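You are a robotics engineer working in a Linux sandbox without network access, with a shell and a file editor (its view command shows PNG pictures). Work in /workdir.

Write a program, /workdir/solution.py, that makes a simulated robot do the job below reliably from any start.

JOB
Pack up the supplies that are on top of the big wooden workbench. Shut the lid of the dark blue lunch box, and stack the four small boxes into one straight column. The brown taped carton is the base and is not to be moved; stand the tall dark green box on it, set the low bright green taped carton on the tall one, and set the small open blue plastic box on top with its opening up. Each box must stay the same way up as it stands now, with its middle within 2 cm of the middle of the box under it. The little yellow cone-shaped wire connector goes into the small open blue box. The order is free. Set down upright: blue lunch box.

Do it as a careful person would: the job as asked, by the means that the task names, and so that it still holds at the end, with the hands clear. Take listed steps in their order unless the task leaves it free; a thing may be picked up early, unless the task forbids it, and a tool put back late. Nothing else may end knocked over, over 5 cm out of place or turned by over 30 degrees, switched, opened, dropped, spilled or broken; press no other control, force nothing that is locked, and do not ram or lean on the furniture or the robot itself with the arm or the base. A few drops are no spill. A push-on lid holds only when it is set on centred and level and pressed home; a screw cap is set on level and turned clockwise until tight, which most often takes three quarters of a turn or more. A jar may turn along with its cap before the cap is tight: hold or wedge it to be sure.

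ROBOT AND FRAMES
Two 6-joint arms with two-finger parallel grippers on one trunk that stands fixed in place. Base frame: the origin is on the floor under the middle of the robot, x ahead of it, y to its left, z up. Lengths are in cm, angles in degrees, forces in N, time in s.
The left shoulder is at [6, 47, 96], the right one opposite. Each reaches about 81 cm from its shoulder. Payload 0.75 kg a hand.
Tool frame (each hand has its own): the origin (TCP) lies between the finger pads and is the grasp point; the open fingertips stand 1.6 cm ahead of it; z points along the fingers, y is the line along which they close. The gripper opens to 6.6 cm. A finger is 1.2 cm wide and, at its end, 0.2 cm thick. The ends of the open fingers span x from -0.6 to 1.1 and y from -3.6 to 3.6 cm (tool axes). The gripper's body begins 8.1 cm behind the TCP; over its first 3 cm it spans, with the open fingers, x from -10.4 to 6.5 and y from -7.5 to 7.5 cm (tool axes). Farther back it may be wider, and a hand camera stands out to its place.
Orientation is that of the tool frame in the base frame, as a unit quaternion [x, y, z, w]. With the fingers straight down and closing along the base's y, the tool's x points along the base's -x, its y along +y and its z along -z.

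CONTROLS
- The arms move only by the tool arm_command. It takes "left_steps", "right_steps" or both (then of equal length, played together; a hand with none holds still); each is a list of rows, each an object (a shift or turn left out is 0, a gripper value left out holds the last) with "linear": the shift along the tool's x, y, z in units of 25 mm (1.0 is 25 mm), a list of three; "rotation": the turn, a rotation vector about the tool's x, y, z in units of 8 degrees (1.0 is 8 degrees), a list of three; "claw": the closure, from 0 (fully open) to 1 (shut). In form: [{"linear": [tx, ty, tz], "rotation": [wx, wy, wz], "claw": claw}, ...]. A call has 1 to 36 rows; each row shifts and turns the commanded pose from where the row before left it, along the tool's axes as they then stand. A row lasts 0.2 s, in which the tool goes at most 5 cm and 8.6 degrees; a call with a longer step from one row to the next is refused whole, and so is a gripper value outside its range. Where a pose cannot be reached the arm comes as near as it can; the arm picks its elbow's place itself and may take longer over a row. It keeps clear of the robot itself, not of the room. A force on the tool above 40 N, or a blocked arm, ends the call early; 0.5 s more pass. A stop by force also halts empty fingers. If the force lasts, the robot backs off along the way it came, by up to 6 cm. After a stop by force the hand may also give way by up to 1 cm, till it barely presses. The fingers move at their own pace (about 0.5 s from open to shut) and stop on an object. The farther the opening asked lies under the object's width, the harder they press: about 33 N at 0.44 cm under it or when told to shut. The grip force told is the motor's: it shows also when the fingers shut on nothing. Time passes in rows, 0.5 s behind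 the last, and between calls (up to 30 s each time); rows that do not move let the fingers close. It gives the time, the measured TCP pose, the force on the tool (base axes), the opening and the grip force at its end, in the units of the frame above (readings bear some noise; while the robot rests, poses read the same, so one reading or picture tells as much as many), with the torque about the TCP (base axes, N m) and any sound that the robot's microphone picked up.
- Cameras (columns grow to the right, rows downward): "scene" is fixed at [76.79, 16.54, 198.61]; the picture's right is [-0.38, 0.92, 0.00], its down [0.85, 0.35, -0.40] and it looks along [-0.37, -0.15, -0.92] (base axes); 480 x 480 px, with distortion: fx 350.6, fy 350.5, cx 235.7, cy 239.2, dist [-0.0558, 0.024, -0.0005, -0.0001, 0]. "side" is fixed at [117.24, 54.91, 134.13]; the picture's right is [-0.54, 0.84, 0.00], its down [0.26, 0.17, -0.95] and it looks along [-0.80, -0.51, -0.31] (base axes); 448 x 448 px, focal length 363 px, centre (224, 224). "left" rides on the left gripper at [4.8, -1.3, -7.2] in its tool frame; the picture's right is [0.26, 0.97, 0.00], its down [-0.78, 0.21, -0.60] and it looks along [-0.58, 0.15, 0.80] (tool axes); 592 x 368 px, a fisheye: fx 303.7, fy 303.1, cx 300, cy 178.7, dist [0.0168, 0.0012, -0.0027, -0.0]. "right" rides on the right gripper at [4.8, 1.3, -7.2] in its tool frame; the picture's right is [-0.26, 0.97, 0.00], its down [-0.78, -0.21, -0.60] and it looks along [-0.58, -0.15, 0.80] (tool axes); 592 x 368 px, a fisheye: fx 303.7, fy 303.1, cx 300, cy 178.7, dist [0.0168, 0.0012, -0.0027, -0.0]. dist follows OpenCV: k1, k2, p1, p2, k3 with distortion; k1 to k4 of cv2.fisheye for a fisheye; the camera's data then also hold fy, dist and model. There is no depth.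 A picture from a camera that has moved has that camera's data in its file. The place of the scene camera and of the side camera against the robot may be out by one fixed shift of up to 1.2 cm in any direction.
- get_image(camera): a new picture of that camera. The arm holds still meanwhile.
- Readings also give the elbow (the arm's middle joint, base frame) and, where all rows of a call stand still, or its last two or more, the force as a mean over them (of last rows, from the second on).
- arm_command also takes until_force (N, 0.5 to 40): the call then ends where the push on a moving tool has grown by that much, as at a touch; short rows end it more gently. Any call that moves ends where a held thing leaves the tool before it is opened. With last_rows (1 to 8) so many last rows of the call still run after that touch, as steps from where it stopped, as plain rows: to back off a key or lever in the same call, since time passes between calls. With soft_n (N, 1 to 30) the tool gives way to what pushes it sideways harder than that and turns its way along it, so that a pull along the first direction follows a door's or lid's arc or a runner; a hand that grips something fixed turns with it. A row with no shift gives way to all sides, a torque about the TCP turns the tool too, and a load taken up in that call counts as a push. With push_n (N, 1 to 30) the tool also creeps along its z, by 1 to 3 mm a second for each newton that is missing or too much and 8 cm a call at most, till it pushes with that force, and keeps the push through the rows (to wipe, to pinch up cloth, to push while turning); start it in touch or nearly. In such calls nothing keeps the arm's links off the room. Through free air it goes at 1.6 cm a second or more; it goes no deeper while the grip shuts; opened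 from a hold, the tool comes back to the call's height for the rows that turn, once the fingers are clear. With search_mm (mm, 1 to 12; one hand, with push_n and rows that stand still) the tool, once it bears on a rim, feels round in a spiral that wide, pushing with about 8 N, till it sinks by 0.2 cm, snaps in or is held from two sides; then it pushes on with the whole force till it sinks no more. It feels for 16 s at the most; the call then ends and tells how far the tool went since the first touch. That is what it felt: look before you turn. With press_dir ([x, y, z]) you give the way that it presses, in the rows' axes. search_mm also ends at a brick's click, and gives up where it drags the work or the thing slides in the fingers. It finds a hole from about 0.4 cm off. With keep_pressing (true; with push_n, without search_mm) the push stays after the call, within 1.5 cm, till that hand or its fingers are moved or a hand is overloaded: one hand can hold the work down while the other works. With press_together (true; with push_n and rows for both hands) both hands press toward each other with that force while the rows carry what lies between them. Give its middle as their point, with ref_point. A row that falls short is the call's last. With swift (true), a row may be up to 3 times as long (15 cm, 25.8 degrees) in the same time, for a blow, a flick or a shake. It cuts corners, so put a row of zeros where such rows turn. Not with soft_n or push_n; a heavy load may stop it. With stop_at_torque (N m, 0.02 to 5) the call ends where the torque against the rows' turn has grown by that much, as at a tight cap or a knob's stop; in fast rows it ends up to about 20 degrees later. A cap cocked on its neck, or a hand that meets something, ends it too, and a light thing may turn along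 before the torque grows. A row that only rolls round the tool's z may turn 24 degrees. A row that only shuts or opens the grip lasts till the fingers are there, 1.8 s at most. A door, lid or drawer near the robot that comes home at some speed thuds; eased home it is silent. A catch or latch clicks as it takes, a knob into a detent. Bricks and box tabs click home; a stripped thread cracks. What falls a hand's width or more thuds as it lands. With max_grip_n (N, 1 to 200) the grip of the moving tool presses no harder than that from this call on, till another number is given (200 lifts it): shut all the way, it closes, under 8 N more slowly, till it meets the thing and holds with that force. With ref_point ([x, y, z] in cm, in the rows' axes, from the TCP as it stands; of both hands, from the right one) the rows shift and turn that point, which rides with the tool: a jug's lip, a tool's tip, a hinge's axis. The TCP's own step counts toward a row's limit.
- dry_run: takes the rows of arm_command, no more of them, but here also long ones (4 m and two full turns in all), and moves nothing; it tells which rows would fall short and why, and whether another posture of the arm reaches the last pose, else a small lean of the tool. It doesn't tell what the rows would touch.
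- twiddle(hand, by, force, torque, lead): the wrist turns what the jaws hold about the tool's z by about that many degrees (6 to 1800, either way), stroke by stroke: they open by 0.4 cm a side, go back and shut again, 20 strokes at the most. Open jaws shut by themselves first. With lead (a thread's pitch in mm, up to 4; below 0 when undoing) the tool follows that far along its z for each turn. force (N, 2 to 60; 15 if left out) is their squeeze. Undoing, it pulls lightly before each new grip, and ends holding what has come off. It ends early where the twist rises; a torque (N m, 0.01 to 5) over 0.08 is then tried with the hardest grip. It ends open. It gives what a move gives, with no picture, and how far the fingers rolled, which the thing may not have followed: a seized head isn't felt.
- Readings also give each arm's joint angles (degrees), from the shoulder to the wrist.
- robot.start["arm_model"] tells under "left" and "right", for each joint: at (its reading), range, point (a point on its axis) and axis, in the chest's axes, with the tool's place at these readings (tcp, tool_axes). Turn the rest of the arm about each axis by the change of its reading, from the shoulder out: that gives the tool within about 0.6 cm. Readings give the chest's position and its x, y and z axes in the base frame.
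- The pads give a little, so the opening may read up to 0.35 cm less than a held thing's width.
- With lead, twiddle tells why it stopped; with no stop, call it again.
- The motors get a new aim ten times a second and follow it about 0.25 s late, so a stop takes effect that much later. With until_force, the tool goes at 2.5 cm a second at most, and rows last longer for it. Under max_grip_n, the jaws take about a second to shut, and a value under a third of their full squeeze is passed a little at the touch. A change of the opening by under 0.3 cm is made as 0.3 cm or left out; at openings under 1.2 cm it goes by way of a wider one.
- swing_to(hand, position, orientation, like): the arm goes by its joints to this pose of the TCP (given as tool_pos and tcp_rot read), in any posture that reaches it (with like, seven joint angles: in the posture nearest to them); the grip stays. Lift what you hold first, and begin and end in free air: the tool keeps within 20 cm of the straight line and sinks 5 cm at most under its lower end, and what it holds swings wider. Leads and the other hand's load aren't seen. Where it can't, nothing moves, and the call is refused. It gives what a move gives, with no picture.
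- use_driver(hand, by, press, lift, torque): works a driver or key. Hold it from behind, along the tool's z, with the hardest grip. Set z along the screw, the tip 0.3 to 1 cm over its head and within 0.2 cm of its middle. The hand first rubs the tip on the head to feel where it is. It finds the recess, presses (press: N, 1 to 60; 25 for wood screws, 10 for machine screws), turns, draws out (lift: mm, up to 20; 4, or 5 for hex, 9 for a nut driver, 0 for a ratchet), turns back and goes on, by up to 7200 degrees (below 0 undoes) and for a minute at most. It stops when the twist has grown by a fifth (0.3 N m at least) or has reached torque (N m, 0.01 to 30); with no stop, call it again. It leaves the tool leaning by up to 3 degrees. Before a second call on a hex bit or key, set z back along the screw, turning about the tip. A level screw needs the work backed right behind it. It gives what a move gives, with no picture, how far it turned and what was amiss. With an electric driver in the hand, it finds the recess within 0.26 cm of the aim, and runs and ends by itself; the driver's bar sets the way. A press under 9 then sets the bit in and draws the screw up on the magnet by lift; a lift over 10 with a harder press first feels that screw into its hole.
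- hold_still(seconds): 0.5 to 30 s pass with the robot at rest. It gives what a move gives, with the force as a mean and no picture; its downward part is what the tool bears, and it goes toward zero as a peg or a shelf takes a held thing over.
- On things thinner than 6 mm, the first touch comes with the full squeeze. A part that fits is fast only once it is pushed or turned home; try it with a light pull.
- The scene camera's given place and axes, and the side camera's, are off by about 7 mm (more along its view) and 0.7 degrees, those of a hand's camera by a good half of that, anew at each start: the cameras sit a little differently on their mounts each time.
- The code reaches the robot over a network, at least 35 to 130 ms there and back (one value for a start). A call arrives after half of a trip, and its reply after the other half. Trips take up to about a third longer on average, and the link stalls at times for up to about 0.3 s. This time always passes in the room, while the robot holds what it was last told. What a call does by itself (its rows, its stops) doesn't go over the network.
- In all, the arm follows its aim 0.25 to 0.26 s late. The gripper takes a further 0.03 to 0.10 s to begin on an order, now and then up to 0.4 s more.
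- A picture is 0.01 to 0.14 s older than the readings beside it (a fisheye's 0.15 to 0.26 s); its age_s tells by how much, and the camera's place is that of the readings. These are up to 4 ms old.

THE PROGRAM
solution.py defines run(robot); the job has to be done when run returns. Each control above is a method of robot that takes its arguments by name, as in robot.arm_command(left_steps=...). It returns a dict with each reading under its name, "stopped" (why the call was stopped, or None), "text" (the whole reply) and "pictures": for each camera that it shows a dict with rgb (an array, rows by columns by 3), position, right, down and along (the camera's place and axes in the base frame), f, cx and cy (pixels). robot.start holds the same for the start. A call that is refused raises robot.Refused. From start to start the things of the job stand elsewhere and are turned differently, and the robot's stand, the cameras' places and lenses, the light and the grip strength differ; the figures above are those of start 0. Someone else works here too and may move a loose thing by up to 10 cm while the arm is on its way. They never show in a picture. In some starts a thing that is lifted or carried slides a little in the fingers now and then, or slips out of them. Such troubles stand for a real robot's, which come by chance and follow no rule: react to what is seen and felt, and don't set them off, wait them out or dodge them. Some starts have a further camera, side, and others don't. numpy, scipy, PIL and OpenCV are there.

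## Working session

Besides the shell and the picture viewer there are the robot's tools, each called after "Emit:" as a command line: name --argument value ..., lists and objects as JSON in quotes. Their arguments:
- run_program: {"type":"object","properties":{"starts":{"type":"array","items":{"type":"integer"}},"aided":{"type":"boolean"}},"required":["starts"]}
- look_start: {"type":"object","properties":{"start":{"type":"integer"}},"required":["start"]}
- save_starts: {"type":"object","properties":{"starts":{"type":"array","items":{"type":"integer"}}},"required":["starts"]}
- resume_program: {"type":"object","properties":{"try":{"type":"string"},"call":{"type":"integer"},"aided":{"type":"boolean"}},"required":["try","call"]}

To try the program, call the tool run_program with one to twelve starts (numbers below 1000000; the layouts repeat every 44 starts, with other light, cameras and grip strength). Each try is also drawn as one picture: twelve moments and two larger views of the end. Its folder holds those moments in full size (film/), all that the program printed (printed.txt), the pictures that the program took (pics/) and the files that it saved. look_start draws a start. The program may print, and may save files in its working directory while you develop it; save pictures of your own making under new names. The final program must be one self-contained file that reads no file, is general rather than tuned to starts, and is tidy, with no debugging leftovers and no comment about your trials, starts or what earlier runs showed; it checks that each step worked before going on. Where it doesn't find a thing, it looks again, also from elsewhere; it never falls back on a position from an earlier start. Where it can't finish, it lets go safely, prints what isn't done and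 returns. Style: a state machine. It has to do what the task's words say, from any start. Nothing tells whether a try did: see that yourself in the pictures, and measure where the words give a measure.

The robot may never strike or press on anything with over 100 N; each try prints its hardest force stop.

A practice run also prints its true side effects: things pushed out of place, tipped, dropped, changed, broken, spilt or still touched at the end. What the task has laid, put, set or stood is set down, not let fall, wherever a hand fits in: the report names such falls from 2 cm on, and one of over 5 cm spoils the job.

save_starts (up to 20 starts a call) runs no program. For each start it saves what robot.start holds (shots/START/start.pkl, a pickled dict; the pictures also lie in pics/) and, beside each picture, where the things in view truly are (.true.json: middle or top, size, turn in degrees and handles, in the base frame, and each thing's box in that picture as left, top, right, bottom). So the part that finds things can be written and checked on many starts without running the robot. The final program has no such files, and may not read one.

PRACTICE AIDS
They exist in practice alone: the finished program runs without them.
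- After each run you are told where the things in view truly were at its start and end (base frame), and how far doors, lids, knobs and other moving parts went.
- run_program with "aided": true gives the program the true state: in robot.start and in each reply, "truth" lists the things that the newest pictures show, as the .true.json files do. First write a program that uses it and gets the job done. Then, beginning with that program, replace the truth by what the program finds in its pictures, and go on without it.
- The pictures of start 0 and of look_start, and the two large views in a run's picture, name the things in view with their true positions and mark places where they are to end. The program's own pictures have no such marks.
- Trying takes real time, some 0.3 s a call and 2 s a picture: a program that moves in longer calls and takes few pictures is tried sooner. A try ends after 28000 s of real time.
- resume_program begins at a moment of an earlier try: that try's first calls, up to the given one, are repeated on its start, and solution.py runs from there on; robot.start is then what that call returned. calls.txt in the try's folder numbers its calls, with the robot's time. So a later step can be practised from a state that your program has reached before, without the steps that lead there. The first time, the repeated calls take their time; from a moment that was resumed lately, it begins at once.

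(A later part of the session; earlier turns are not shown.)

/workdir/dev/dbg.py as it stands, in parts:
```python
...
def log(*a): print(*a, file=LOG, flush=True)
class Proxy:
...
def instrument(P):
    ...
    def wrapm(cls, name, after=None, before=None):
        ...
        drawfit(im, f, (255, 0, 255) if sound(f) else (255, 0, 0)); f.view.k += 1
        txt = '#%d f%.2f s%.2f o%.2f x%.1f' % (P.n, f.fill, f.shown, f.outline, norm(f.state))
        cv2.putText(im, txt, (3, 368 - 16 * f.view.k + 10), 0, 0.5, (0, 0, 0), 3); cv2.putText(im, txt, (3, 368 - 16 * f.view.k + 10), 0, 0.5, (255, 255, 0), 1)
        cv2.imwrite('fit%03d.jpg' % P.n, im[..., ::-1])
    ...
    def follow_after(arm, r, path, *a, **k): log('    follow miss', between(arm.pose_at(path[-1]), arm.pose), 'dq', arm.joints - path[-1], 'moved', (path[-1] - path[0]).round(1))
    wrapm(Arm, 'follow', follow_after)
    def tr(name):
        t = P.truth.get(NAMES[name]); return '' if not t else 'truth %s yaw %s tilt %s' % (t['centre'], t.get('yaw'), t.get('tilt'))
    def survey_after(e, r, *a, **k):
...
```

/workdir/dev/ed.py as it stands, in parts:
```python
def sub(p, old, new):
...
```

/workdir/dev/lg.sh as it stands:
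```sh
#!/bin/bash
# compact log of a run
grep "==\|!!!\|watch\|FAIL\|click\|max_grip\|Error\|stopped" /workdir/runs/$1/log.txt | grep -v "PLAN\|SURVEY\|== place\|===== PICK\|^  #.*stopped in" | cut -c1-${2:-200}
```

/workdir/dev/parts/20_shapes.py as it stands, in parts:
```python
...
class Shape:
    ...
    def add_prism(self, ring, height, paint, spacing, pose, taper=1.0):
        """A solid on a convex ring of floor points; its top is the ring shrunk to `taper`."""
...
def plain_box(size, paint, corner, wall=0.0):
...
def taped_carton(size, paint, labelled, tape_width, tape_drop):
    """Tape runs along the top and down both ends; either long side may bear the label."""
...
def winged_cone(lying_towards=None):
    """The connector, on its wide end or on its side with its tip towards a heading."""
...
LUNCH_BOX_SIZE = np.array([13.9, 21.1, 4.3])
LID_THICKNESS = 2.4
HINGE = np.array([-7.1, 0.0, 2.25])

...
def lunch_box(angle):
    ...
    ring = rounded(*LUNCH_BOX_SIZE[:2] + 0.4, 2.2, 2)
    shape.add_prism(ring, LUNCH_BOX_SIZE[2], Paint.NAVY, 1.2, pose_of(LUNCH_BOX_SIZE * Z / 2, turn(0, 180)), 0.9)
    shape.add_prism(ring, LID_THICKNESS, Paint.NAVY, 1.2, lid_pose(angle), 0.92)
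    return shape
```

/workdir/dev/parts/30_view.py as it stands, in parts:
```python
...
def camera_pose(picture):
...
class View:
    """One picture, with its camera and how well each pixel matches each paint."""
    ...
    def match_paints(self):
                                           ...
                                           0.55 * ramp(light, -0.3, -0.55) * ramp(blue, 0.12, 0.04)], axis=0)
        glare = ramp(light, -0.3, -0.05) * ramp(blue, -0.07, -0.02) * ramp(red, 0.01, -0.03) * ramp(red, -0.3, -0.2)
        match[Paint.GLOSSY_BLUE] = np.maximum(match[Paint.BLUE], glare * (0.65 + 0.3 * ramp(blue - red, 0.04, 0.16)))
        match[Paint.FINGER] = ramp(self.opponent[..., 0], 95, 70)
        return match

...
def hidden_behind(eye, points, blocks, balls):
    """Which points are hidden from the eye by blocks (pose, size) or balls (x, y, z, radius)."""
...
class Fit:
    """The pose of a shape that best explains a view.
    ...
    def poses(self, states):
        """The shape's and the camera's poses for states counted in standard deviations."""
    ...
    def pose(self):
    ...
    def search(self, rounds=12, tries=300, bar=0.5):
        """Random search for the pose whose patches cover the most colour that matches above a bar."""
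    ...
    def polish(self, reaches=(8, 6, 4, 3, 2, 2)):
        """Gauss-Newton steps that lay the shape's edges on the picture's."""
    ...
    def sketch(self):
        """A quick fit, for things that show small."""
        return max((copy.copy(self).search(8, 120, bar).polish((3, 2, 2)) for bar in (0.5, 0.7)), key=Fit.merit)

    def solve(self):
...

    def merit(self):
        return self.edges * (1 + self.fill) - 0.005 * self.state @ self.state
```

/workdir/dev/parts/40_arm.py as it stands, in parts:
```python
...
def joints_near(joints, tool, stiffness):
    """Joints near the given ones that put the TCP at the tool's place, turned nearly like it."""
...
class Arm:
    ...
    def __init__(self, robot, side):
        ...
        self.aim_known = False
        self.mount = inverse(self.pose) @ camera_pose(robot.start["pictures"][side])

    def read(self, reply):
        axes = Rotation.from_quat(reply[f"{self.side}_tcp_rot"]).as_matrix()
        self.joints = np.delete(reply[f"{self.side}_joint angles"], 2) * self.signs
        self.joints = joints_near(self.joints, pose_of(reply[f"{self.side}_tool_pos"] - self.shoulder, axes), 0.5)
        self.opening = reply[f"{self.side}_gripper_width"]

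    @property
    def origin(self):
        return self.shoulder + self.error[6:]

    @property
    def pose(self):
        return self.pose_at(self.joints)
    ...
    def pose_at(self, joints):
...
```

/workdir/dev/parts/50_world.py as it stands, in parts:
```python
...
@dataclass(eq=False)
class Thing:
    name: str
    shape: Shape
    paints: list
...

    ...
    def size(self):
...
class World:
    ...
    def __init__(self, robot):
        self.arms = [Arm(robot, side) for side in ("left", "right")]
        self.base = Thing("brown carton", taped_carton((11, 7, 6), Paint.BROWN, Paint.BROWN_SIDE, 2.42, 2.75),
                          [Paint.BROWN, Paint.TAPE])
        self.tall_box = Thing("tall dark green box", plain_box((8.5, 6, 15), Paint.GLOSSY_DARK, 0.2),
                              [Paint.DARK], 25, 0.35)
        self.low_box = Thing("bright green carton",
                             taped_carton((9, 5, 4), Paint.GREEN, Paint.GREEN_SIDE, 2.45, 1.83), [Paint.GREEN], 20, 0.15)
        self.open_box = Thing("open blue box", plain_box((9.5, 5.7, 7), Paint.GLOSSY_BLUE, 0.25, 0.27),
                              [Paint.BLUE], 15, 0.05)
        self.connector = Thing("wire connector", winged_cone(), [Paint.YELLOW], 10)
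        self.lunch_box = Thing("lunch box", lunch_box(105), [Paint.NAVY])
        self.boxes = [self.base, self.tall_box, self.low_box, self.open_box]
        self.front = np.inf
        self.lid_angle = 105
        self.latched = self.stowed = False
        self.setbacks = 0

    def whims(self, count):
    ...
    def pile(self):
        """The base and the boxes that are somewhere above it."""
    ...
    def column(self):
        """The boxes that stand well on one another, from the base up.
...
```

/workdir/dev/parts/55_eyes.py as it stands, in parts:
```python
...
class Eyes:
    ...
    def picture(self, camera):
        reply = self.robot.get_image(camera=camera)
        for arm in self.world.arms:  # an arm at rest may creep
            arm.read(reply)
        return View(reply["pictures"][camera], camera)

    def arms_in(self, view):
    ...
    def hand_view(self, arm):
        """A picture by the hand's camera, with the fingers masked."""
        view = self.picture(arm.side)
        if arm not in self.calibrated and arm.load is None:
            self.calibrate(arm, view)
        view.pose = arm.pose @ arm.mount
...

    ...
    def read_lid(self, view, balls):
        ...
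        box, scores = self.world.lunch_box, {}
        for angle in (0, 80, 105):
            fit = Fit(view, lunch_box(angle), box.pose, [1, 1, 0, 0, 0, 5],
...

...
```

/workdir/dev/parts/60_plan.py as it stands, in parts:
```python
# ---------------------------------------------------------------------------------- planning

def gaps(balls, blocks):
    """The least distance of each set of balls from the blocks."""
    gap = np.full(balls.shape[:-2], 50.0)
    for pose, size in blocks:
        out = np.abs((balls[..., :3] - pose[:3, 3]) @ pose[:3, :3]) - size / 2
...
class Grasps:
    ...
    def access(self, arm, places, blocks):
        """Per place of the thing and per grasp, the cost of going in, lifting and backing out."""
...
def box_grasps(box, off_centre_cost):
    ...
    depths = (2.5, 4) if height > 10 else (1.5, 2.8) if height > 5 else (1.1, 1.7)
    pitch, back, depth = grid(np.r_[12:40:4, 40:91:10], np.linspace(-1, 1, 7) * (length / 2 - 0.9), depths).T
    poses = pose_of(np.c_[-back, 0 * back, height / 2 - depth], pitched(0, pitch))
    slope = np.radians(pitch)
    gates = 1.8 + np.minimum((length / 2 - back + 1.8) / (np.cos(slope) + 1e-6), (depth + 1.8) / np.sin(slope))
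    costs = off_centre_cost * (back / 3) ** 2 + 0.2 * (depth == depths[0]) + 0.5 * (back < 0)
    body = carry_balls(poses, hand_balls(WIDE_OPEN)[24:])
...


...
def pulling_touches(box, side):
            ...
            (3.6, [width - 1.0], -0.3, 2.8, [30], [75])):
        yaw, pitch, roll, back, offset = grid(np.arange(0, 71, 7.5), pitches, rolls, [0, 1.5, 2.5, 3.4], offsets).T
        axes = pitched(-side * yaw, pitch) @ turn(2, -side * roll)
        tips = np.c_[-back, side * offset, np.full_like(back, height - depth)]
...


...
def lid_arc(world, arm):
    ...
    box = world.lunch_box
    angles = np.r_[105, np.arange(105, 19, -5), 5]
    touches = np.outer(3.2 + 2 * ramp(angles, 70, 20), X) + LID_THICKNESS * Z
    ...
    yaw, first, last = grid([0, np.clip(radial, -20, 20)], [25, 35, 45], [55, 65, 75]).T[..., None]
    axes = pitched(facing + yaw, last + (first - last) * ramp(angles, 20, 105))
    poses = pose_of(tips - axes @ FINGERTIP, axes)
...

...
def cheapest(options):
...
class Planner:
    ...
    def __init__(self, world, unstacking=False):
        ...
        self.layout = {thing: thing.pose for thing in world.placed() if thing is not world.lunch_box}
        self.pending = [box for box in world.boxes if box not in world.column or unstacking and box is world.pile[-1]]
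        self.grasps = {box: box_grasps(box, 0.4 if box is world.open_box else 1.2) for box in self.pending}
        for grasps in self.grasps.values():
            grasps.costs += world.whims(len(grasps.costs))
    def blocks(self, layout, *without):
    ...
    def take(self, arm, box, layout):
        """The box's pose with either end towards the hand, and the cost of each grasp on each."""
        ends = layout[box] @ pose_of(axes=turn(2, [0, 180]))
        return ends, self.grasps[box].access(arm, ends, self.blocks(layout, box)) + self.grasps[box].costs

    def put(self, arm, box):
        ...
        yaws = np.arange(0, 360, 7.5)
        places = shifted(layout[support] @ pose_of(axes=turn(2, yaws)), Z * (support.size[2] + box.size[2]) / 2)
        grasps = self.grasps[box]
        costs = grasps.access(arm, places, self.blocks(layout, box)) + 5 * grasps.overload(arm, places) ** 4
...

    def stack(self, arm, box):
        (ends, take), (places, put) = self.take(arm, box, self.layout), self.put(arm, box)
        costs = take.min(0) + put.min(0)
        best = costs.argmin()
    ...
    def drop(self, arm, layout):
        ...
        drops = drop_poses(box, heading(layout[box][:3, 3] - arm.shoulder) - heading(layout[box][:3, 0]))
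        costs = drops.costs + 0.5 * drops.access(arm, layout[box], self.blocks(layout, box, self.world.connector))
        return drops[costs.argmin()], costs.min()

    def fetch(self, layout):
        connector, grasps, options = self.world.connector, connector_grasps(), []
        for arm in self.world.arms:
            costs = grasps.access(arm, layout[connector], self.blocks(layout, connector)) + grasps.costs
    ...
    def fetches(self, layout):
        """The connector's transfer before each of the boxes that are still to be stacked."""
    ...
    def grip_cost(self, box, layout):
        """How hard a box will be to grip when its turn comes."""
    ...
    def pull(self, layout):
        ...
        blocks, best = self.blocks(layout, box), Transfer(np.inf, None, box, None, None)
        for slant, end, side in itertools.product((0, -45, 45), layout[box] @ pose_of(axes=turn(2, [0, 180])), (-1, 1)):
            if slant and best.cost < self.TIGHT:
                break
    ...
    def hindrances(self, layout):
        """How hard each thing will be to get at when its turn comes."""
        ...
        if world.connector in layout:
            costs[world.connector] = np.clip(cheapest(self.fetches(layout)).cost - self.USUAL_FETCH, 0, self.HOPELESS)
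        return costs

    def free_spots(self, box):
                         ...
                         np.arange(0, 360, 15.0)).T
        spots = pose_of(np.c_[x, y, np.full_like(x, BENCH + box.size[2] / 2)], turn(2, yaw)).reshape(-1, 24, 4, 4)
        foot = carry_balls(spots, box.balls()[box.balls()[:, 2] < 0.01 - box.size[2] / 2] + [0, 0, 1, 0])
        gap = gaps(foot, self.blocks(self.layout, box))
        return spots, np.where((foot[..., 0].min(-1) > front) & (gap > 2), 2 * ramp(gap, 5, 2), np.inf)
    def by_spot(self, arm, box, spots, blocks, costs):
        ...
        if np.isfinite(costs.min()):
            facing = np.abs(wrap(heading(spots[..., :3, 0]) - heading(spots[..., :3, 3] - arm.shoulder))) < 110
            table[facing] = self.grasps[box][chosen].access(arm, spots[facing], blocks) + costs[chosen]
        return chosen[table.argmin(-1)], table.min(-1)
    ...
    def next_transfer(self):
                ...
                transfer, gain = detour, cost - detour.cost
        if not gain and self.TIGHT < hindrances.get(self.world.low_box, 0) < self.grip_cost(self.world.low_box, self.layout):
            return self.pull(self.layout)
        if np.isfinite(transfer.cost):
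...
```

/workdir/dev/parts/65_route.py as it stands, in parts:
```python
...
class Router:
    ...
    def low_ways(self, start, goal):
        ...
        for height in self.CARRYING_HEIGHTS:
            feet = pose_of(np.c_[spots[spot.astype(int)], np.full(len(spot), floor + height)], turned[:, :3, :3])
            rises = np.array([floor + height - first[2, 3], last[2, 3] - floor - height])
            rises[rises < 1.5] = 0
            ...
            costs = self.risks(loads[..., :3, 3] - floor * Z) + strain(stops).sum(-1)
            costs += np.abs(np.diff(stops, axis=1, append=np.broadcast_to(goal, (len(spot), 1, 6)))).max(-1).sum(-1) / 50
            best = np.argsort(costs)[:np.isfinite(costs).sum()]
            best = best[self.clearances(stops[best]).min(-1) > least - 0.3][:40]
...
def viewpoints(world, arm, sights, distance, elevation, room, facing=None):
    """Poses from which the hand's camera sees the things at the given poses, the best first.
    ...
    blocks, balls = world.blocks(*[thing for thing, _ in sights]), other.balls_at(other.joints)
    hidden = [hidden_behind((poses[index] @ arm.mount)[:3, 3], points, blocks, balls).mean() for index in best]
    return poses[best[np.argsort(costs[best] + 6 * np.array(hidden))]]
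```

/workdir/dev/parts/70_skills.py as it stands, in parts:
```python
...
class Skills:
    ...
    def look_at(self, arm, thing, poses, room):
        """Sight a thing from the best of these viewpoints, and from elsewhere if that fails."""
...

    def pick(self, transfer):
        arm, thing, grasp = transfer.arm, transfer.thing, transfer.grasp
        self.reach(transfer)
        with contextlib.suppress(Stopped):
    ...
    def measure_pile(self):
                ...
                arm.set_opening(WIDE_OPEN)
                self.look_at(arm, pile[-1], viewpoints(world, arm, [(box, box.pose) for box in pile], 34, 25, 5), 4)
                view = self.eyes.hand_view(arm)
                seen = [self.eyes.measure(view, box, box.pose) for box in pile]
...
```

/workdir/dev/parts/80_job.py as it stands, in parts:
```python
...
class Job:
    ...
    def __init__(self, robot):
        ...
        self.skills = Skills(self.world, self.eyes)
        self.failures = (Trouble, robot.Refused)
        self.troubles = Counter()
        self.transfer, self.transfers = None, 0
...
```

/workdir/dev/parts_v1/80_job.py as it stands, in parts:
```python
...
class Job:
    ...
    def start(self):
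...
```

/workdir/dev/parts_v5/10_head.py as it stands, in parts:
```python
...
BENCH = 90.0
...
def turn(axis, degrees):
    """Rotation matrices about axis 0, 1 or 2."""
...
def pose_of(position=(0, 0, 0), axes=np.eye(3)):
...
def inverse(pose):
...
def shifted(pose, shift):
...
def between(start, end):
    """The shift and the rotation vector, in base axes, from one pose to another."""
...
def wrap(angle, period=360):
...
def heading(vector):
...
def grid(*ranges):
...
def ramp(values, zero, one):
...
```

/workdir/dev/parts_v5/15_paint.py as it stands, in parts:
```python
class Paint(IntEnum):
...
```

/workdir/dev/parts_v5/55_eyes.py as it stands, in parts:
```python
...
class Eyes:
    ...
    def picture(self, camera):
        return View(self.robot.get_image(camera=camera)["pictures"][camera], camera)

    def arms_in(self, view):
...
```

```bash
cd /workdir/dev; python3 - <<'E'
from ed import *
sub('parts/55_eyes.py','''        reply = self.robot.get_image(camera=camera)
        for arm in self.world.arms:  # an arm at rest may creep
            arm.read(reply)
        return View(reply["pictures"][camera], camera)
''','''        return View(self.robot.get_image(camera=camera)["pictures"][camera], camera)
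''')
sub('parts/55_eyes.py','''        view = self.picture(arm.side)
        if arm not in''','''        view = self.picture(arm.side)
        arm.read_tool(view.pose @ inverse(arm.given_mount))  # an arm at rest may creep
        if arm not in''')
sub('parts/40_arm.py','''        self.mount = inverse(self.pose) @ camera_pose(robot.start["pictures"][side])
''','''        self.mount = self.given_mount = inverse(self.pose) @ camera_pose(robot.start["pictures"][side])
''')
sub('parts/40_arm.py','''        axes = Rotation.from_quat(reply[f"{self.side}_tcp_rot"]).as_matrix()
        self.joints = np.delete(reply[f"{self.side}_joint angles"], 2) * self.signs
        self.joints = joints_near(self.joints, pose_of(reply[f"{self.side}_tool_pos"] - self.shoulder, axes), 0.5)
        self.opening = reply[f"{self.side}_gripper_width"]
''','''        self.opening = reply[f"{self.side}_gripper_width"]
        self.joints = np.delete(reply[f"{self.side}_joint angles"], 2) * self.signs
        axes = Rotation.from_quat(reply[f"{self.side}_tcp_rot"]).as_matrix()
        self.read_tool(pose_of(reply[f"{self.side}_tool_pos"], axes))

    def read_tool(self, tool):
        self.joints = joints_near(self.joints, shifted(tool, -self.shoulder), 0.5)
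''')
sub('dbg.py','''    wrapm(Arm, 'follow', follow_after)
''','''    wrapm(Arm, 'follow', follow_after)
    wrapm(Eyes, 'hand_view', lambda e, r, arm: log('    crept', between(arm.pose_at(arm.j0), arm.pose)), lambda e, arm: setattr(arm, 'j0', arm.joints))
''')
E
./mk.sh
```

```text
2264 ../solution.py
```

Emit:
run_program --starts '[37,81]' --aided true

```text
start 37: the program ran to its end; ended at 723 s after 468 calls; force stops 0; side effects: none; picture: runs/037_start37/film.png
truly, at the start (base frame, cm): lunch box lid middle [47.8, -44.0, 101.0], turned to 105.0 degrees (shut 0.0, open 105.0); screw box middle [66.4, -20.2, 97.5], turned 0.0 degrees; box of cabinet screws middle [66.5, -7.4, 93.0], turned 35.0 degrees; box of brads middle [56.5, 7.9, 92.0], turned 0.0 degrees; wall box middle [68.5, 37.2, 93.5], turned 0.0 degrees; wire connector middle [61.5, 23.5, 91.2], turned 77.0 degrees
truly, at the end (base frame, cm): lunch box lid middle [59.4, -44.0, 96.7], turned to -0.0 degrees (shut 0.0, open 105.0); screw box middle [66.5, -7.7, 103.5], turned 44.0 degrees; box of cabinet screws middle [66.5, -7.4, 93.0], turned 35.0 degrees; box of brads middle [66.5, -7.9, 113.0], turned 30.0 degrees; wall box middle [66.5, -8.0, 118.5], turned 30.0 degrees; wire connector middle [67.4, -6.4, 116.0], turned -62.0 degrees; lunch box middle [59.1, -44.0, 92.2], turned 90.0 degrees
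truly, parts that move: lunch box lid turns from 0 (shut) to 105 (open) degrees: 105 at the start, -0 to 105 on the way, -0 at the end; hanging cleat second screw slides from 0 (shut) to 18 (open) mm: 0 at the start, 0 to 0 on the way, 0 at the end; heat gun switch turns from 0 (shut) to 50 (open) degrees: -0 at the start, -0 to -0 on the way, -0 at the end; hanging cleat first screw slides from 0 (shut) to 18 (open) mm: 0 at the start, 0 to 0 on the way, 0 at the end
PICK: the wire connector does not show in front of the fingers
The job is done.

start 81: the program ran to its end; ended at 707 s after 458 calls; force stops 0; side effects: none; picture: runs/037_start81/film.png
truly, at the start (base frame, cm): lunch box lid middle [47.8, -44.0, 101.0], turned to 105.0 degrees (shut 0.0, open 105.0); screw box middle [66.4, -20.2, 97.5], turned 0.0 degrees; box of cabinet screws middle [66.5, -7.4, 93.0], turned 35.0 degrees; box of brads middle [56.5, 7.9, 92.0], turned 0.0 degrees; wall box middle [68.5, 37.2, 93.5], turned 0.0 degrees; wire connector middle [61.5, 23.5, 91.2], turned 77.0 degrees
truly, at the end (base frame, cm): lunch box lid middle [59.2, -44.0, 96.7], turned to -0.0 degrees (shut 0.0, open 105.0); screw box middle [66.4, -7.5, 103.5], turned 44.0 degrees; box of cabinet screws middle [66.5, -7.4, 93.0], turned 35.0 degrees; box of brads middle [66.0, -7.6, 113.0], turned 34.0 degrees; wall box middle [66.3, -8.1, 118.5], turned 30.0 degrees; wire connector middle [69.0, -6.3, 116.0], turned 46.0 degrees; lunch box middle [58.9, -44.0, 92.2], turned 90.0 degrees
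truly, parts that move: lunch box lid turns from 0 (shut) to 105 (open) degrees: 105 at the start, -0 to 105 on the way, -0 at the end; hanging cleat first screw slides from 0 (shut) to 18 (open) mm: 0 at the start, 0 to 0 on the way, 0 at the end; hanging cleat second screw slides from 0 (shut) to 18 (open) mm: 0 at the start, 0 to 0 on the way, 0 at the end; heat gun switch turns from 0 (shut) to 50 (open) degrees: -0 at the start, -0 to -0 on the way, -0 at the end
The job is done.
```

```bash
cd /workdir/dev; for r in 037_start37 037_start81; do echo $r; grep crept ../runs/$r/log.txt | awk '{print}' | python3 -c "
import sys,re,numpy as np
a=np.array([[float(x) for x in re.findall(r'-?\d+\.?\d*',l)] for l in sys.stdin]);print(len(a));print(np.round(np.median(abs(a),0),2),np.round(abs(a).max(0),2))"; ./lg.sh $r 170 | grep -v "watch\|max_grip"; done
```

```text
037_start37
50
[0.03 0.04 0.06 0.06 0.05 0.03] [0.11 0.19 0.16 0.21 0.24 0.08]
===== ALIGN cpu 5
===== LID cpu 6
  #23 t58 r 6 [ 63.14 -44.02  99.09] q [ 4 27 68 -5 61  9] F [6 1 9] w 0.0 9.1   ['heard: click']
    == touched at -0.5 above goal (3.5,)
== left wire connector pitch 40 [-0.43  0.25  0.71] gate 5.0 None None
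    sight left wire connector FAIL err [ 0.16 -0.05  0.1  -0.53  0.83 -2.23 -3.23 -2.15 -0.06] rel [-4.4   2.54  4.98] truth [64.3, 16.8, 91.2] yaw 75.0 tilt 0
!!!! the wire connector does not show in front of the fingers
===== RECOVER cpu 32
===== ALIGN cpu 33
== left wire connector pitch 40 [0.35 0.35 0.71] gate 5.0 None None
===== STOW cpu 41
    == holds True count 55 ray [ 13.82  -1.61 -17.22] truth [69.8, 37.7, 91.0] yaw -93.0 tilt 97 truth [68.5, 37.2, 93.5] yaw 0.0 tilt 0
== right tall dark green box pitch 12 [-2.23  0.    3.5 ] gate 5.7 (array([ 63.26,  -9.14, 103.5 ]), 44) brown carton
===== STACK cpu 46
    == touched at 0.2 above goal ()
== left bright green carton pitch 28 [-1.2  0.   0.9] gate 7.6 (array([53.67,  3.  , 92.  ]), 15) None
===== SET_ASIDE cpu 55
    == touched at -3.0 above goal (7,)
== right bright green carton pitch 28 [-3.6  0.   0.9] gate 4.9 (array([ 63.33,  -9.41, 113.  ]), 30) tall dark green box
===== STACK cpu 62
    == touched at 0.1 above goal ()
== left open blue box pitch 24 [-0.   0.   0.7] gate 9.0 (array([53.67,  6.  , 93.5 ]), 15) None
===== SET_ASIDE cpu 72
    == touched at -3.0 above goal (7,)
== right open blue box pitch 12 [-3.85  0.    2.  ] gate 4.6 (array([ 63.32,  -9.64, 118.5 ]), 30) bright green carton
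===== STACK cpu 75
    == touched at -0.2 above goal ()
===== CHECK cpu 79
    == pile tall dark green box [ 0.07 -0.13  0.  ] truth [66.5, -7.7, 103.5] yaw 44.0 tilt 0
    == pile bright green carton [ 0.04 -0.14  0.  ] truth [66.5, -7.9, 113.0] yaw 30.0 tilt 0
    == pile open blue box [ 0.19 -0.21  0.  ] truth [66.5, -8.0, 118.5] yaw 30.0 tilt 0
===== FINISH cpu 89
037_start81
46
[0.02 0.02 0.05 0.05 0.03 0.03] [0.05 0.14 0.11 0.19 0.19 0.1 ]
===== ALIGN cpu 5
===== LID cpu 6
    == touched at -0.2 above goal (3.5,)
  #37 t70 r swing_to [ 63.16 -44.3   99.03] q [ 4 28 68 -3 61  5] F [ 8  0 24] w 0.04 0.0   ['heard: click']
== left wire connector pitch 70 [-0.03 -0.01  0.85] gate 5.0 None None
===== STOW cpu 17
    == holds True count 49 ray [ 13.83  -0.69 -17.63] truth [71.7, 37.4, 91.0] yaw 17.0 tilt 97 truth [68.5, 37.2, 93.5] yaw 0.0 tilt 0
== right tall dark green box pitch 12 [-1.12  0.    3.5 ] gate 6.8 (array([ 65.48,  -6.26, 103.5 ]), 44) brown carton
===== STACK cpu 21
    == touched at -0.1 above goal ()
== left bright green carton pitch 32 [-1.2  0.   0.9] gate 7.3 (array([55.77,  3.  , 92.  ]), 0) None
===== SET_ASIDE cpu 29
    == touched at -3.5 above goal (7,)
== right bright green carton pitch 28 [-3.6  0.   0.9] gate 4.9 (array([ 65.36,  -6.33, 113.  ]), 36) tall dark green box
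===== STACK cpu 36
    == touched at 0.0 above goal ()
== left open blue box pitch 24 [-0.   0.   0.7] gate 9.0 (array([55.77,  9.  , 93.5 ]), 15) None
===== SET_ASIDE cpu 54
    == touched at -3.4 above goal (7,)
== right open blue box pitch 12 [-3.85  0.    2.  ] gate 4.6 (array([ 65.84,  -6.61, 118.5 ]), 31) bright green carton
===== STACK cpu 56
    == touched at 0.1 above goal ()
===== CHECK cpu 62
    == pile tall dark green box [-0.06 -0.06  0.  ] truth [66.4, -7.5, 103.5] yaw 44.0 tilt 0
    == pile bright green carton [-0.43 -0.12  0.  ] truth [66.0, -7.6, 113.0] yaw 34.0 tilt 0
    == pile open blue box [ 0.35 -0.49  0.  ] truth [66.3, -8.1, 118.5] yaw 30.0 tilt 0
===== FINISH cpu 75
```

```bash
cd /workdir/dev; cat parts/*.py > /tmp/s.py; python3 -m pyflakes /tmp/s.py 2>&1 | head; awk 'length>110{print length": "FILENAME":"FNR}' parts/*.py; python3 - <<'E'
import ast,re,collections
src=open('/tmp/s.py').read(); t=ast.parse(src)
defs=set()
for n in ast.walk(t):
    if isinstance(n,(ast.FunctionDef,ast.ClassDef)): defs.add(n.name)
    if isinstance(n,ast.Name) and isinstance(n.ctx,ast.Store): defs.add(n.id)
    if isinstance(n,ast.Attribute) and isinstance(n.ctx,ast.Store): defs.add(n.attr)
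    if isinstance(n,ast.arg): defs.add(n.arg)
    if isinstance(n,ast.alias): defs.add(n.asname or n.name)
loads=collections.Counter()
for n in ast.walk(t):
    if isinstance(n,ast.Name) and isinstance(n.ctx,ast.Load): loads[n.id]+=1
    if isinstance(n,ast.Attribute) and isinstance(n.ctx,ast.Load): loads[n.attr]+=1
print(sorted(d for d in defs if not loads[d]))
# unused locals / args per function
for f in ast.walk(t):
    if isinstance(f,ast.FunctionDef):
        st={n.id for n in ast.walk(f) if isinstance(n,ast.Name) and isinstance(n.ctx,ast.Store)}|{a.arg for a in f.args.args}
        ld={n.id for n in ast.walk(f) if isinstance(n,ast.Name) and isinstance(n.ctx,ast.Load)}
        u=st-ld-{'_'}
        if u: print(f.name,u)
E
grep -n "#" /tmp/s.py | grep -v "# ---"
```

```text
python3.13: No module named pyflakes
113: parts/20_shapes.py:146
116: parts/30_view.py:59
117: parts/30_view.py:60
112: parts/30_view.py:276
121: parts/50_world.py:48
111: parts/60_plan.py:79
115: parts/60_plan.py:122
118: parts/60_plan.py:198
112: parts/60_plan.py:223
114: parts/60_plan.py:239
120: parts/60_plan.py:264
118: parts/60_plan.py:285
114: parts/60_plan.py:293
111: parts/60_plan.py:304
125: parts/60_plan.py:367
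113: parts/65_route.py:63
121: parts/65_route.py:70
111: parts/65_route.py:141
116: parts/70_skills.py:246
['_', '__getitem__', '__init__', 'align', 'check', 'finish', 'lid', 'plan', 'recover']
580:COMPLIANCE = np.array([0.19, 0.19, 0.15, 0.35, 0.35, 0.35])  # degrees per N m
581:DEAD_ZONE = 10.0  # of the wrist's bend, where its two rolling joints line up
582:STRENGTH = 2.2  # the greatest burden that a shoulder can raise
1047:    HELD_DOUBTS = [0.8, 0.8, 0.8, 3, 3, 3], [1.8, 0.9, 2.2, 3, 14, 3]  # it slides only along the pads
1064:        arm.read_tool(view.pose @ inverse(arm.given_mount))  # an arm at rest may creep
```

```bash
cd /workdir/dev; rm -rf parts_v6; cp -r parts parts_v6; python3 - <<'E'
from ed import *
sub('parts/20_shapes.py','''    shape.add_prism(ring, LUNCH_BOX_SIZE[2], Paint.NAVY, 1.2, pose_of(LUNCH_BOX_SIZE * Z / 2, turn(0, 180)), 0.9)
''','''    rim_downwards = pose_of(LUNCH_BOX_SIZE * Z / 2, turn(0, 180))
    shape.add_prism(ring, LUNCH_BOX_SIZE[2], Paint.NAVY, 1.2, rim_downwards, 0.9)
''')
sub('parts/30_view.py','''        glare = ramp(light, -0.3, -0.05) * ramp(blue, -0.07, -0.02) * ramp(red, 0.01, -0.03) * ramp(red, -0.3, -0.2)
        match[Paint.GLOSSY_BLUE] = np.maximum(match[Paint.BLUE], glare * (0.65 + 0.3 * ramp(blue - red, 0.04, 0.16)))
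''','''        glare = (ramp(light, -0.3, -0.05) * ramp(blue, -0.07, -0.02) * ramp(red, 0.01, -0.03)
                 * ramp(red, -0.3, -0.2) * (0.65 + 0.3 * ramp(blue - red, 0.04, 0.16)))
        match[Paint.GLOSSY_BLUE] = np.maximum(match[Paint.BLUE], glare)
''')
sub('parts/30_view.py','''        return max((copy.copy(self).search(8, 120, bar).polish((3, 2, 2)) for bar in (0.5, 0.7)), key=Fit.merit)
''','''        fits = [copy.copy(self).search(8, 120, bar).polish((3, 2, 2)) for bar in (0.5, 0.7)]
        return max(fits, key=Fit.merit)
''')
sub('parts/30_view.py','''    def merit(self):
        return self.edges * (1 + self.fill) - 0.005 * self.state @ self.state
''','''    def merit(self):
        """For choosing among fits from the same guess."""
        return self.edges * (1 + self.fill) - 0.005 * self.state @ self.state
''')
sub('parts/50_world.py','''        self.base = Thing("brown carton", taped_carton((11, 7, 6), Paint.BROWN, Paint.BROWN_SIDE, 2.42, 2.75),
                          [Paint.BROWN, Paint.TAPE])
        self.tall_box = Thing("tall dark green box", plain_box((8.5, 6, 15), Paint.GLOSSY_DARK, 0.2),
                              [Paint.DARK], 25, 0.35)
        self.low_box = Thing("bright green carton",
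                             taped_carton((9, 5, 4), Paint.GREEN, Paint.GREEN_SIDE, 2.45, 1.83), [Paint.GREEN], 20, 0.15)
        self.open_box = Thing("open blue box", plain_box((9.5, 5.7, 7), Paint.GLOSSY_BLUE, 0.25, 0.27),
                              [Paint.BLUE], 15, 0.05)
        self.connector = Thing("wire connector", winged_cone(), [Paint.YELLOW], 10)
        self.lunch_box = Thing("lunch box", lunch_box(105), [Paint.NAVY])
''','''        self.base = Thing("brown carton", taped_carton((11, 7, 6), Paint.BROWN, Paint.BROWN_SIDE, 2.42, 2.75),
                          [Paint.BROWN, Paint.TAPE])
        self.tall_box = Thing("tall dark green box", plain_box((8.5, 6, 15), Paint.GLOSSY_DARK, 0.2),
                              [Paint.DARK], squeeze=25, weight=0.35)
        self.low_box = Thing("bright green carton",
                             taped_carton((9, 5, 4), Paint.GREEN, Paint.GREEN_SIDE, 2.45, 1.83),
                             [Paint.GREEN], squeeze=20, weight=0.15)
        self.open_box = Thing("open blue box", plain_box((9.5, 5.7, 7), Paint.GLOSSY_BLUE, 0.25, 0.27),
                              [Paint.BLUE], squeeze=15, weight=0.05)
        self.connector = Thing("wire connector", winged_cone(), [Paint.YELLOW], squeeze=10)
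        self.lunch_box = Thing("lunch box", lunch_box(LID_OPEN), [Paint.NAVY])
''')
sub('parts/50_world.py','self.lid_angle = 105','self.lid_angle = LID_OPEN')
sub('parts/50_world.py','''class Thing:
    name''','''class Thing:
    """A thing of the job: its colours, the force to grip it with, its weight in kg, and its pose."""
    name''')
sub('parts/50_world.py','''        self.front = np.inf
''','''        self.front = np.inf  # the least x at which the bench is known to bear things
''')
sub('parts/50_world.py','''        self.setbacks = 0
''','''        self.setbacks = 0  # failures since the job last got further
''')
sub('parts/20_shapes.py','LID_THICKNESS = 2.4\n','LID_THICKNESS, LID_OPEN = 2.4, 105\n')
sub('parts/55_eyes.py','for angle in (0, 80, 105):','for angle in (0, 80, LID_OPEN):')
sub('parts/60_plan.py','np.r_[105, np.arange(105, 19, -5), 5]','np.r_[LID_OPEN, np.arange(LID_OPEN, 19, -5), 5]')
sub('parts/60_plan.py','ramp(angles, 20, 105)','ramp(angles, 20, LID_OPEN)')
sub('parts/60_plan.py','''    pitch, back, depth = grid(np.r_[12:40:4, 40:91:10], np.linspace(-1, 1, 7) * (length / 2 - 0.9), depths).T
''','''    backs = np.linspace(-1, 1, 7) * (length / 2 - 0.9)
    pitch, back, depth = grid(np.r_[12:40:4, 40:91:10], backs, depths).T
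''')
sub('parts/60_plan.py','''    gates = 1.8 + np.minimum((length / 2 - back + 1.8) / (np.cos(slope) + 1e-6), (depth + 1.8) / np.sin(slope))
''','''    past_end, past_top = (length / 2 - back + 1.8) / (np.cos(slope) + 1e-6), (depth + 1.8) / np.sin(slope)
    gates = 1.8 + np.minimum(past_end, past_top)
''')
sub('parts/60_plan.py','''        yaw, pitch, roll, back, offset = grid(np.arange(0, 71, 7.5), pitches, rolls, [0, 1.5, 2.5, 3.4], offsets).T
''','''        yaws, backs = np.arange(0, 71, 7.5), [0, 1.5, 2.5, 3.4]
        yaw, pitch, roll, back, offset = grid(yaws, pitches, rolls, backs, offsets).T
''')
sub('parts/60_plan.py','''        self.pending = [box for box in world.boxes if box not in world.column or unstacking and box is world.pile[-1]]
''','''        self.pending = [box for box in world.boxes
                        if box not in world.column or (unstacking and box is world.pile[-1])]
''')
sub('parts/60_plan.py','''        places = shifted(layout[support] @ pose_of(axes=turn(2, yaws)), Z * (support.size[2] + box.size[2]) / 2)
''','''        places = layout[support] @ pose_of(Z * (support.size[2] + box.size[2]) / 2, turn(2, yaws))
''')
sub('parts/60_plan.py','''        costs = drops.costs + 0.5 * drops.access(arm, layout[box], self.blocks(layout, box, self.world.connector))
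''','''        blocks = self.blocks(layout, box, self.world.connector)
        costs = drops.costs + 0.5 * drops.access(arm, layout[box], blocks)
''')
sub('parts/60_plan.py','''        for slant, end, side in itertools.product((0, -45, 45), layout[box] @ pose_of(axes=turn(2, [0, 180])), (-1, 1)):
''','''        for slant, end, side in itertools.product((0, -45, 45), layout[box] @ EITHER_END, (-1, 1)):
''')
sub('parts/60_plan.py','''        ends = layout[box] @ pose_of(axes=turn(2, [0, 180]))
''','''        ends = layout[box] @ EITHER_END
''')
sub('parts/60_plan.py','''planning

def gaps''','''planning

EITHER_END = pose_of(axes=turn(2, [0, 180]))


def gaps''')
sub('parts/60_plan.py','''            costs[world.connector] = np.clip(cheapest(self.fetches(layout)).cost - self.USUAL_FETCH, 0, self.HOPELESS)
''','''            excess = cheapest(self.fetches(layout)).cost - self.USUAL_FETCH
            costs[world.connector] = np.clip(excess, 0, self.HOPELESS)
''')
sub('parts/60_plan.py','''        spots = pose_of(np.c_[x, y, np.full_like(x, BENCH + box.size[2] / 2)], turn(2, yaw)).reshape(-1, 24, 4, 4)
''','''        spots = pose_of(np.c_[x, y, np.full_like(x, BENCH + box.size[2] / 2)], turn(2, yaw))
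        spots = spots.reshape(-1, 24, 4, 4)
''')
sub('parts/60_plan.py','''            facing = np.abs(wrap(heading(spots[..., :3, 0]) - heading(spots[..., :3, 3] - arm.shoulder))) < 110
''','''            radial = heading(spots[..., :3, 3] - arm.shoulder)
            facing = np.abs(wrap(heading(spots[..., :3, 0]) - radial)) < 110
''')
sub('parts/60_plan.py','''        if not gain and self.TIGHT < hindrances.get(self.world.low_box, 0) < self.grip_cost(self.world.low_box, self.layout):
''','''        low_box = self.world.low_box
        if not gain and self.TIGHT < hindrances.get(low_box, 0) < self.grip_cost(low_box, self.layout):
''')
sub('parts/60_plan.py','''    def stack(self, arm, box):
''','''    def stack(self, arm, box):
        """This arm's best transfer of a box straight to the column."""
''')
sub('parts/60_plan.py','''    def fetch(self, layout):
''','''    def fetch(self, layout):
        """The best transfer of the connector to the open box."""
''')
sub('parts/65_route.py','''            feet = pose_of(np.c_[spots[spot.astype(int)], np.full(len(spot), floor + height)], turned[:, :3, :3])
''','''            places = np.c_[spots[spot.astype(int)], np.full(len(spot), floor + height)]
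            feet = pose_of(places, turned[:, :3, :3])
''')
sub('parts/65_route.py','''            costs += np.abs(np.diff(stops, axis=1, append=np.broadcast_to(goal, (len(spot), 1, 6)))).max(-1).sum(-1) / 50
''','''            legs = np.diff(stops, axis=1, append=np.broadcast_to(goal, (len(spot), 1, 6)))
            costs += np.abs(legs).max(-1).sum(-1) / 50
''')
sub('parts/65_route.py','''    hidden = [hidden_behind((poses[index] @ arm.mount)[:3, 3], points, blocks, balls).mean() for index in best]
''','''    eyes = (poses[best] @ arm.mount)[:, :3, 3]
    hidden = [hidden_behind(eye, points, blocks, balls).mean() for eye in eyes]
''')
sub('parts/70_skills.py','''                self.look_at(arm, pile[-1], viewpoints(world, arm, [(box, box.pose) for box in pile], 34, 25, 5), 4)
''','''                sights = [(box, box.pose) for box in pile]
                self.look_at(arm, pile[-1], viewpoints(world, arm, sights, 34, 25, 5), 4)
''')
sub('parts/70_skills.py','''    def pick(self, transfer):
''','''    def pick(self, transfer):
        """Grip a thing and lift it, after drawing it nearer if it is too heavy that far out."""
''')
sub('parts/80_job.py','''        self.failures = (Trouble, robot.Refused)
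''','''        self.failures = (Trouble, robot.Refused, ValueError)  # the last where a search has no solution
''')
E
awk 'length>110{print length": "FILENAME":"FNR}' parts/*.py; grep -n "105" parts/*.py; time python3 c3.py 37,41,5,23 2>&1 | tail -40
```

```text
parts/20_shapes.py:134:LID_THICKNESS, LID_OPEN = 2.4, 105
37 L0.2 Wl p60 tip4.2 c11.7 | Tr p12 u1.1 q84>65 c0.7 | Bl p32 u1.2 q76>50@[57  6]+15 | Br p28 u3.6 q52>46 c5.4 | Ol p24 u1.3 q97>54@[57  6]+15 | Or p12 u3.9 q61>53 c1.8 8s
41 L0.3 Tr p12 u1.1 q53>53@[57  0]+0 | Ol p28 u0.0 q115>116@[57 39]+15 | Wl p40 tip1.7 c5.5 | PULL press0.0 yaw-22 c5.4 Bl p65 u4.0 q44>58@[68 24]+0 | PULL press0.0 yaw0 c1.9 Bl p65 u3.9 q54>47@[71 27]-30 | Ol p28 u0.0 q116>104@[57 45]+45 | Tl p12 u1.1 q53>82 c1.7 | Bl p36 u0.0 q53>56 c1.9 | Ol p24 u0.0 q105>64 c0.1 44s
 5 L0.3 Ol p40 u0.0 q90>99@[57 45]+45 | Wl p70 tip1.7 c4.4 | PULL press2.8 yaw-60 c6.9 Bl p30 u2.0 q54>63@[69 16]+0 | PULL press0.0 yaw-22 c1.8 Bl p55 u3.7 q50>63@[69 23]+0 | Tr p12 u3.4 q68>63 c3.5 | Bl p32 u0.0 q71>59 c1.9 | Ol p24 u1.3 q106>62 c0.1 35s
23 L0.2 Ol p40 u0.0 q64>65@[51 18]+45 | Wl p90 tip2.2 c4.8 | Tr p12 u1.1 q113>66 c0.5 | Bl p40 u0.0 q70>65@[51  3]+0 | Br p28 u3.6 q57>48 c3.9 | Or p12 u3.9 q54>55 c1.8 14s
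real	1m41.732s
user	1m38.126s
sys	0m3.550s
```

```bash
cd /workdir/dev; cat parts/*.py > ../solution.py; python3 -m py_compile ../solution.py && wc -l ../solution.py; grep -n "open(\|pickle\|truth\|imwrite\|imread" ../solution.py; cp ../solution.py final_v1.py
```

```text
2196 ../solution.py
```

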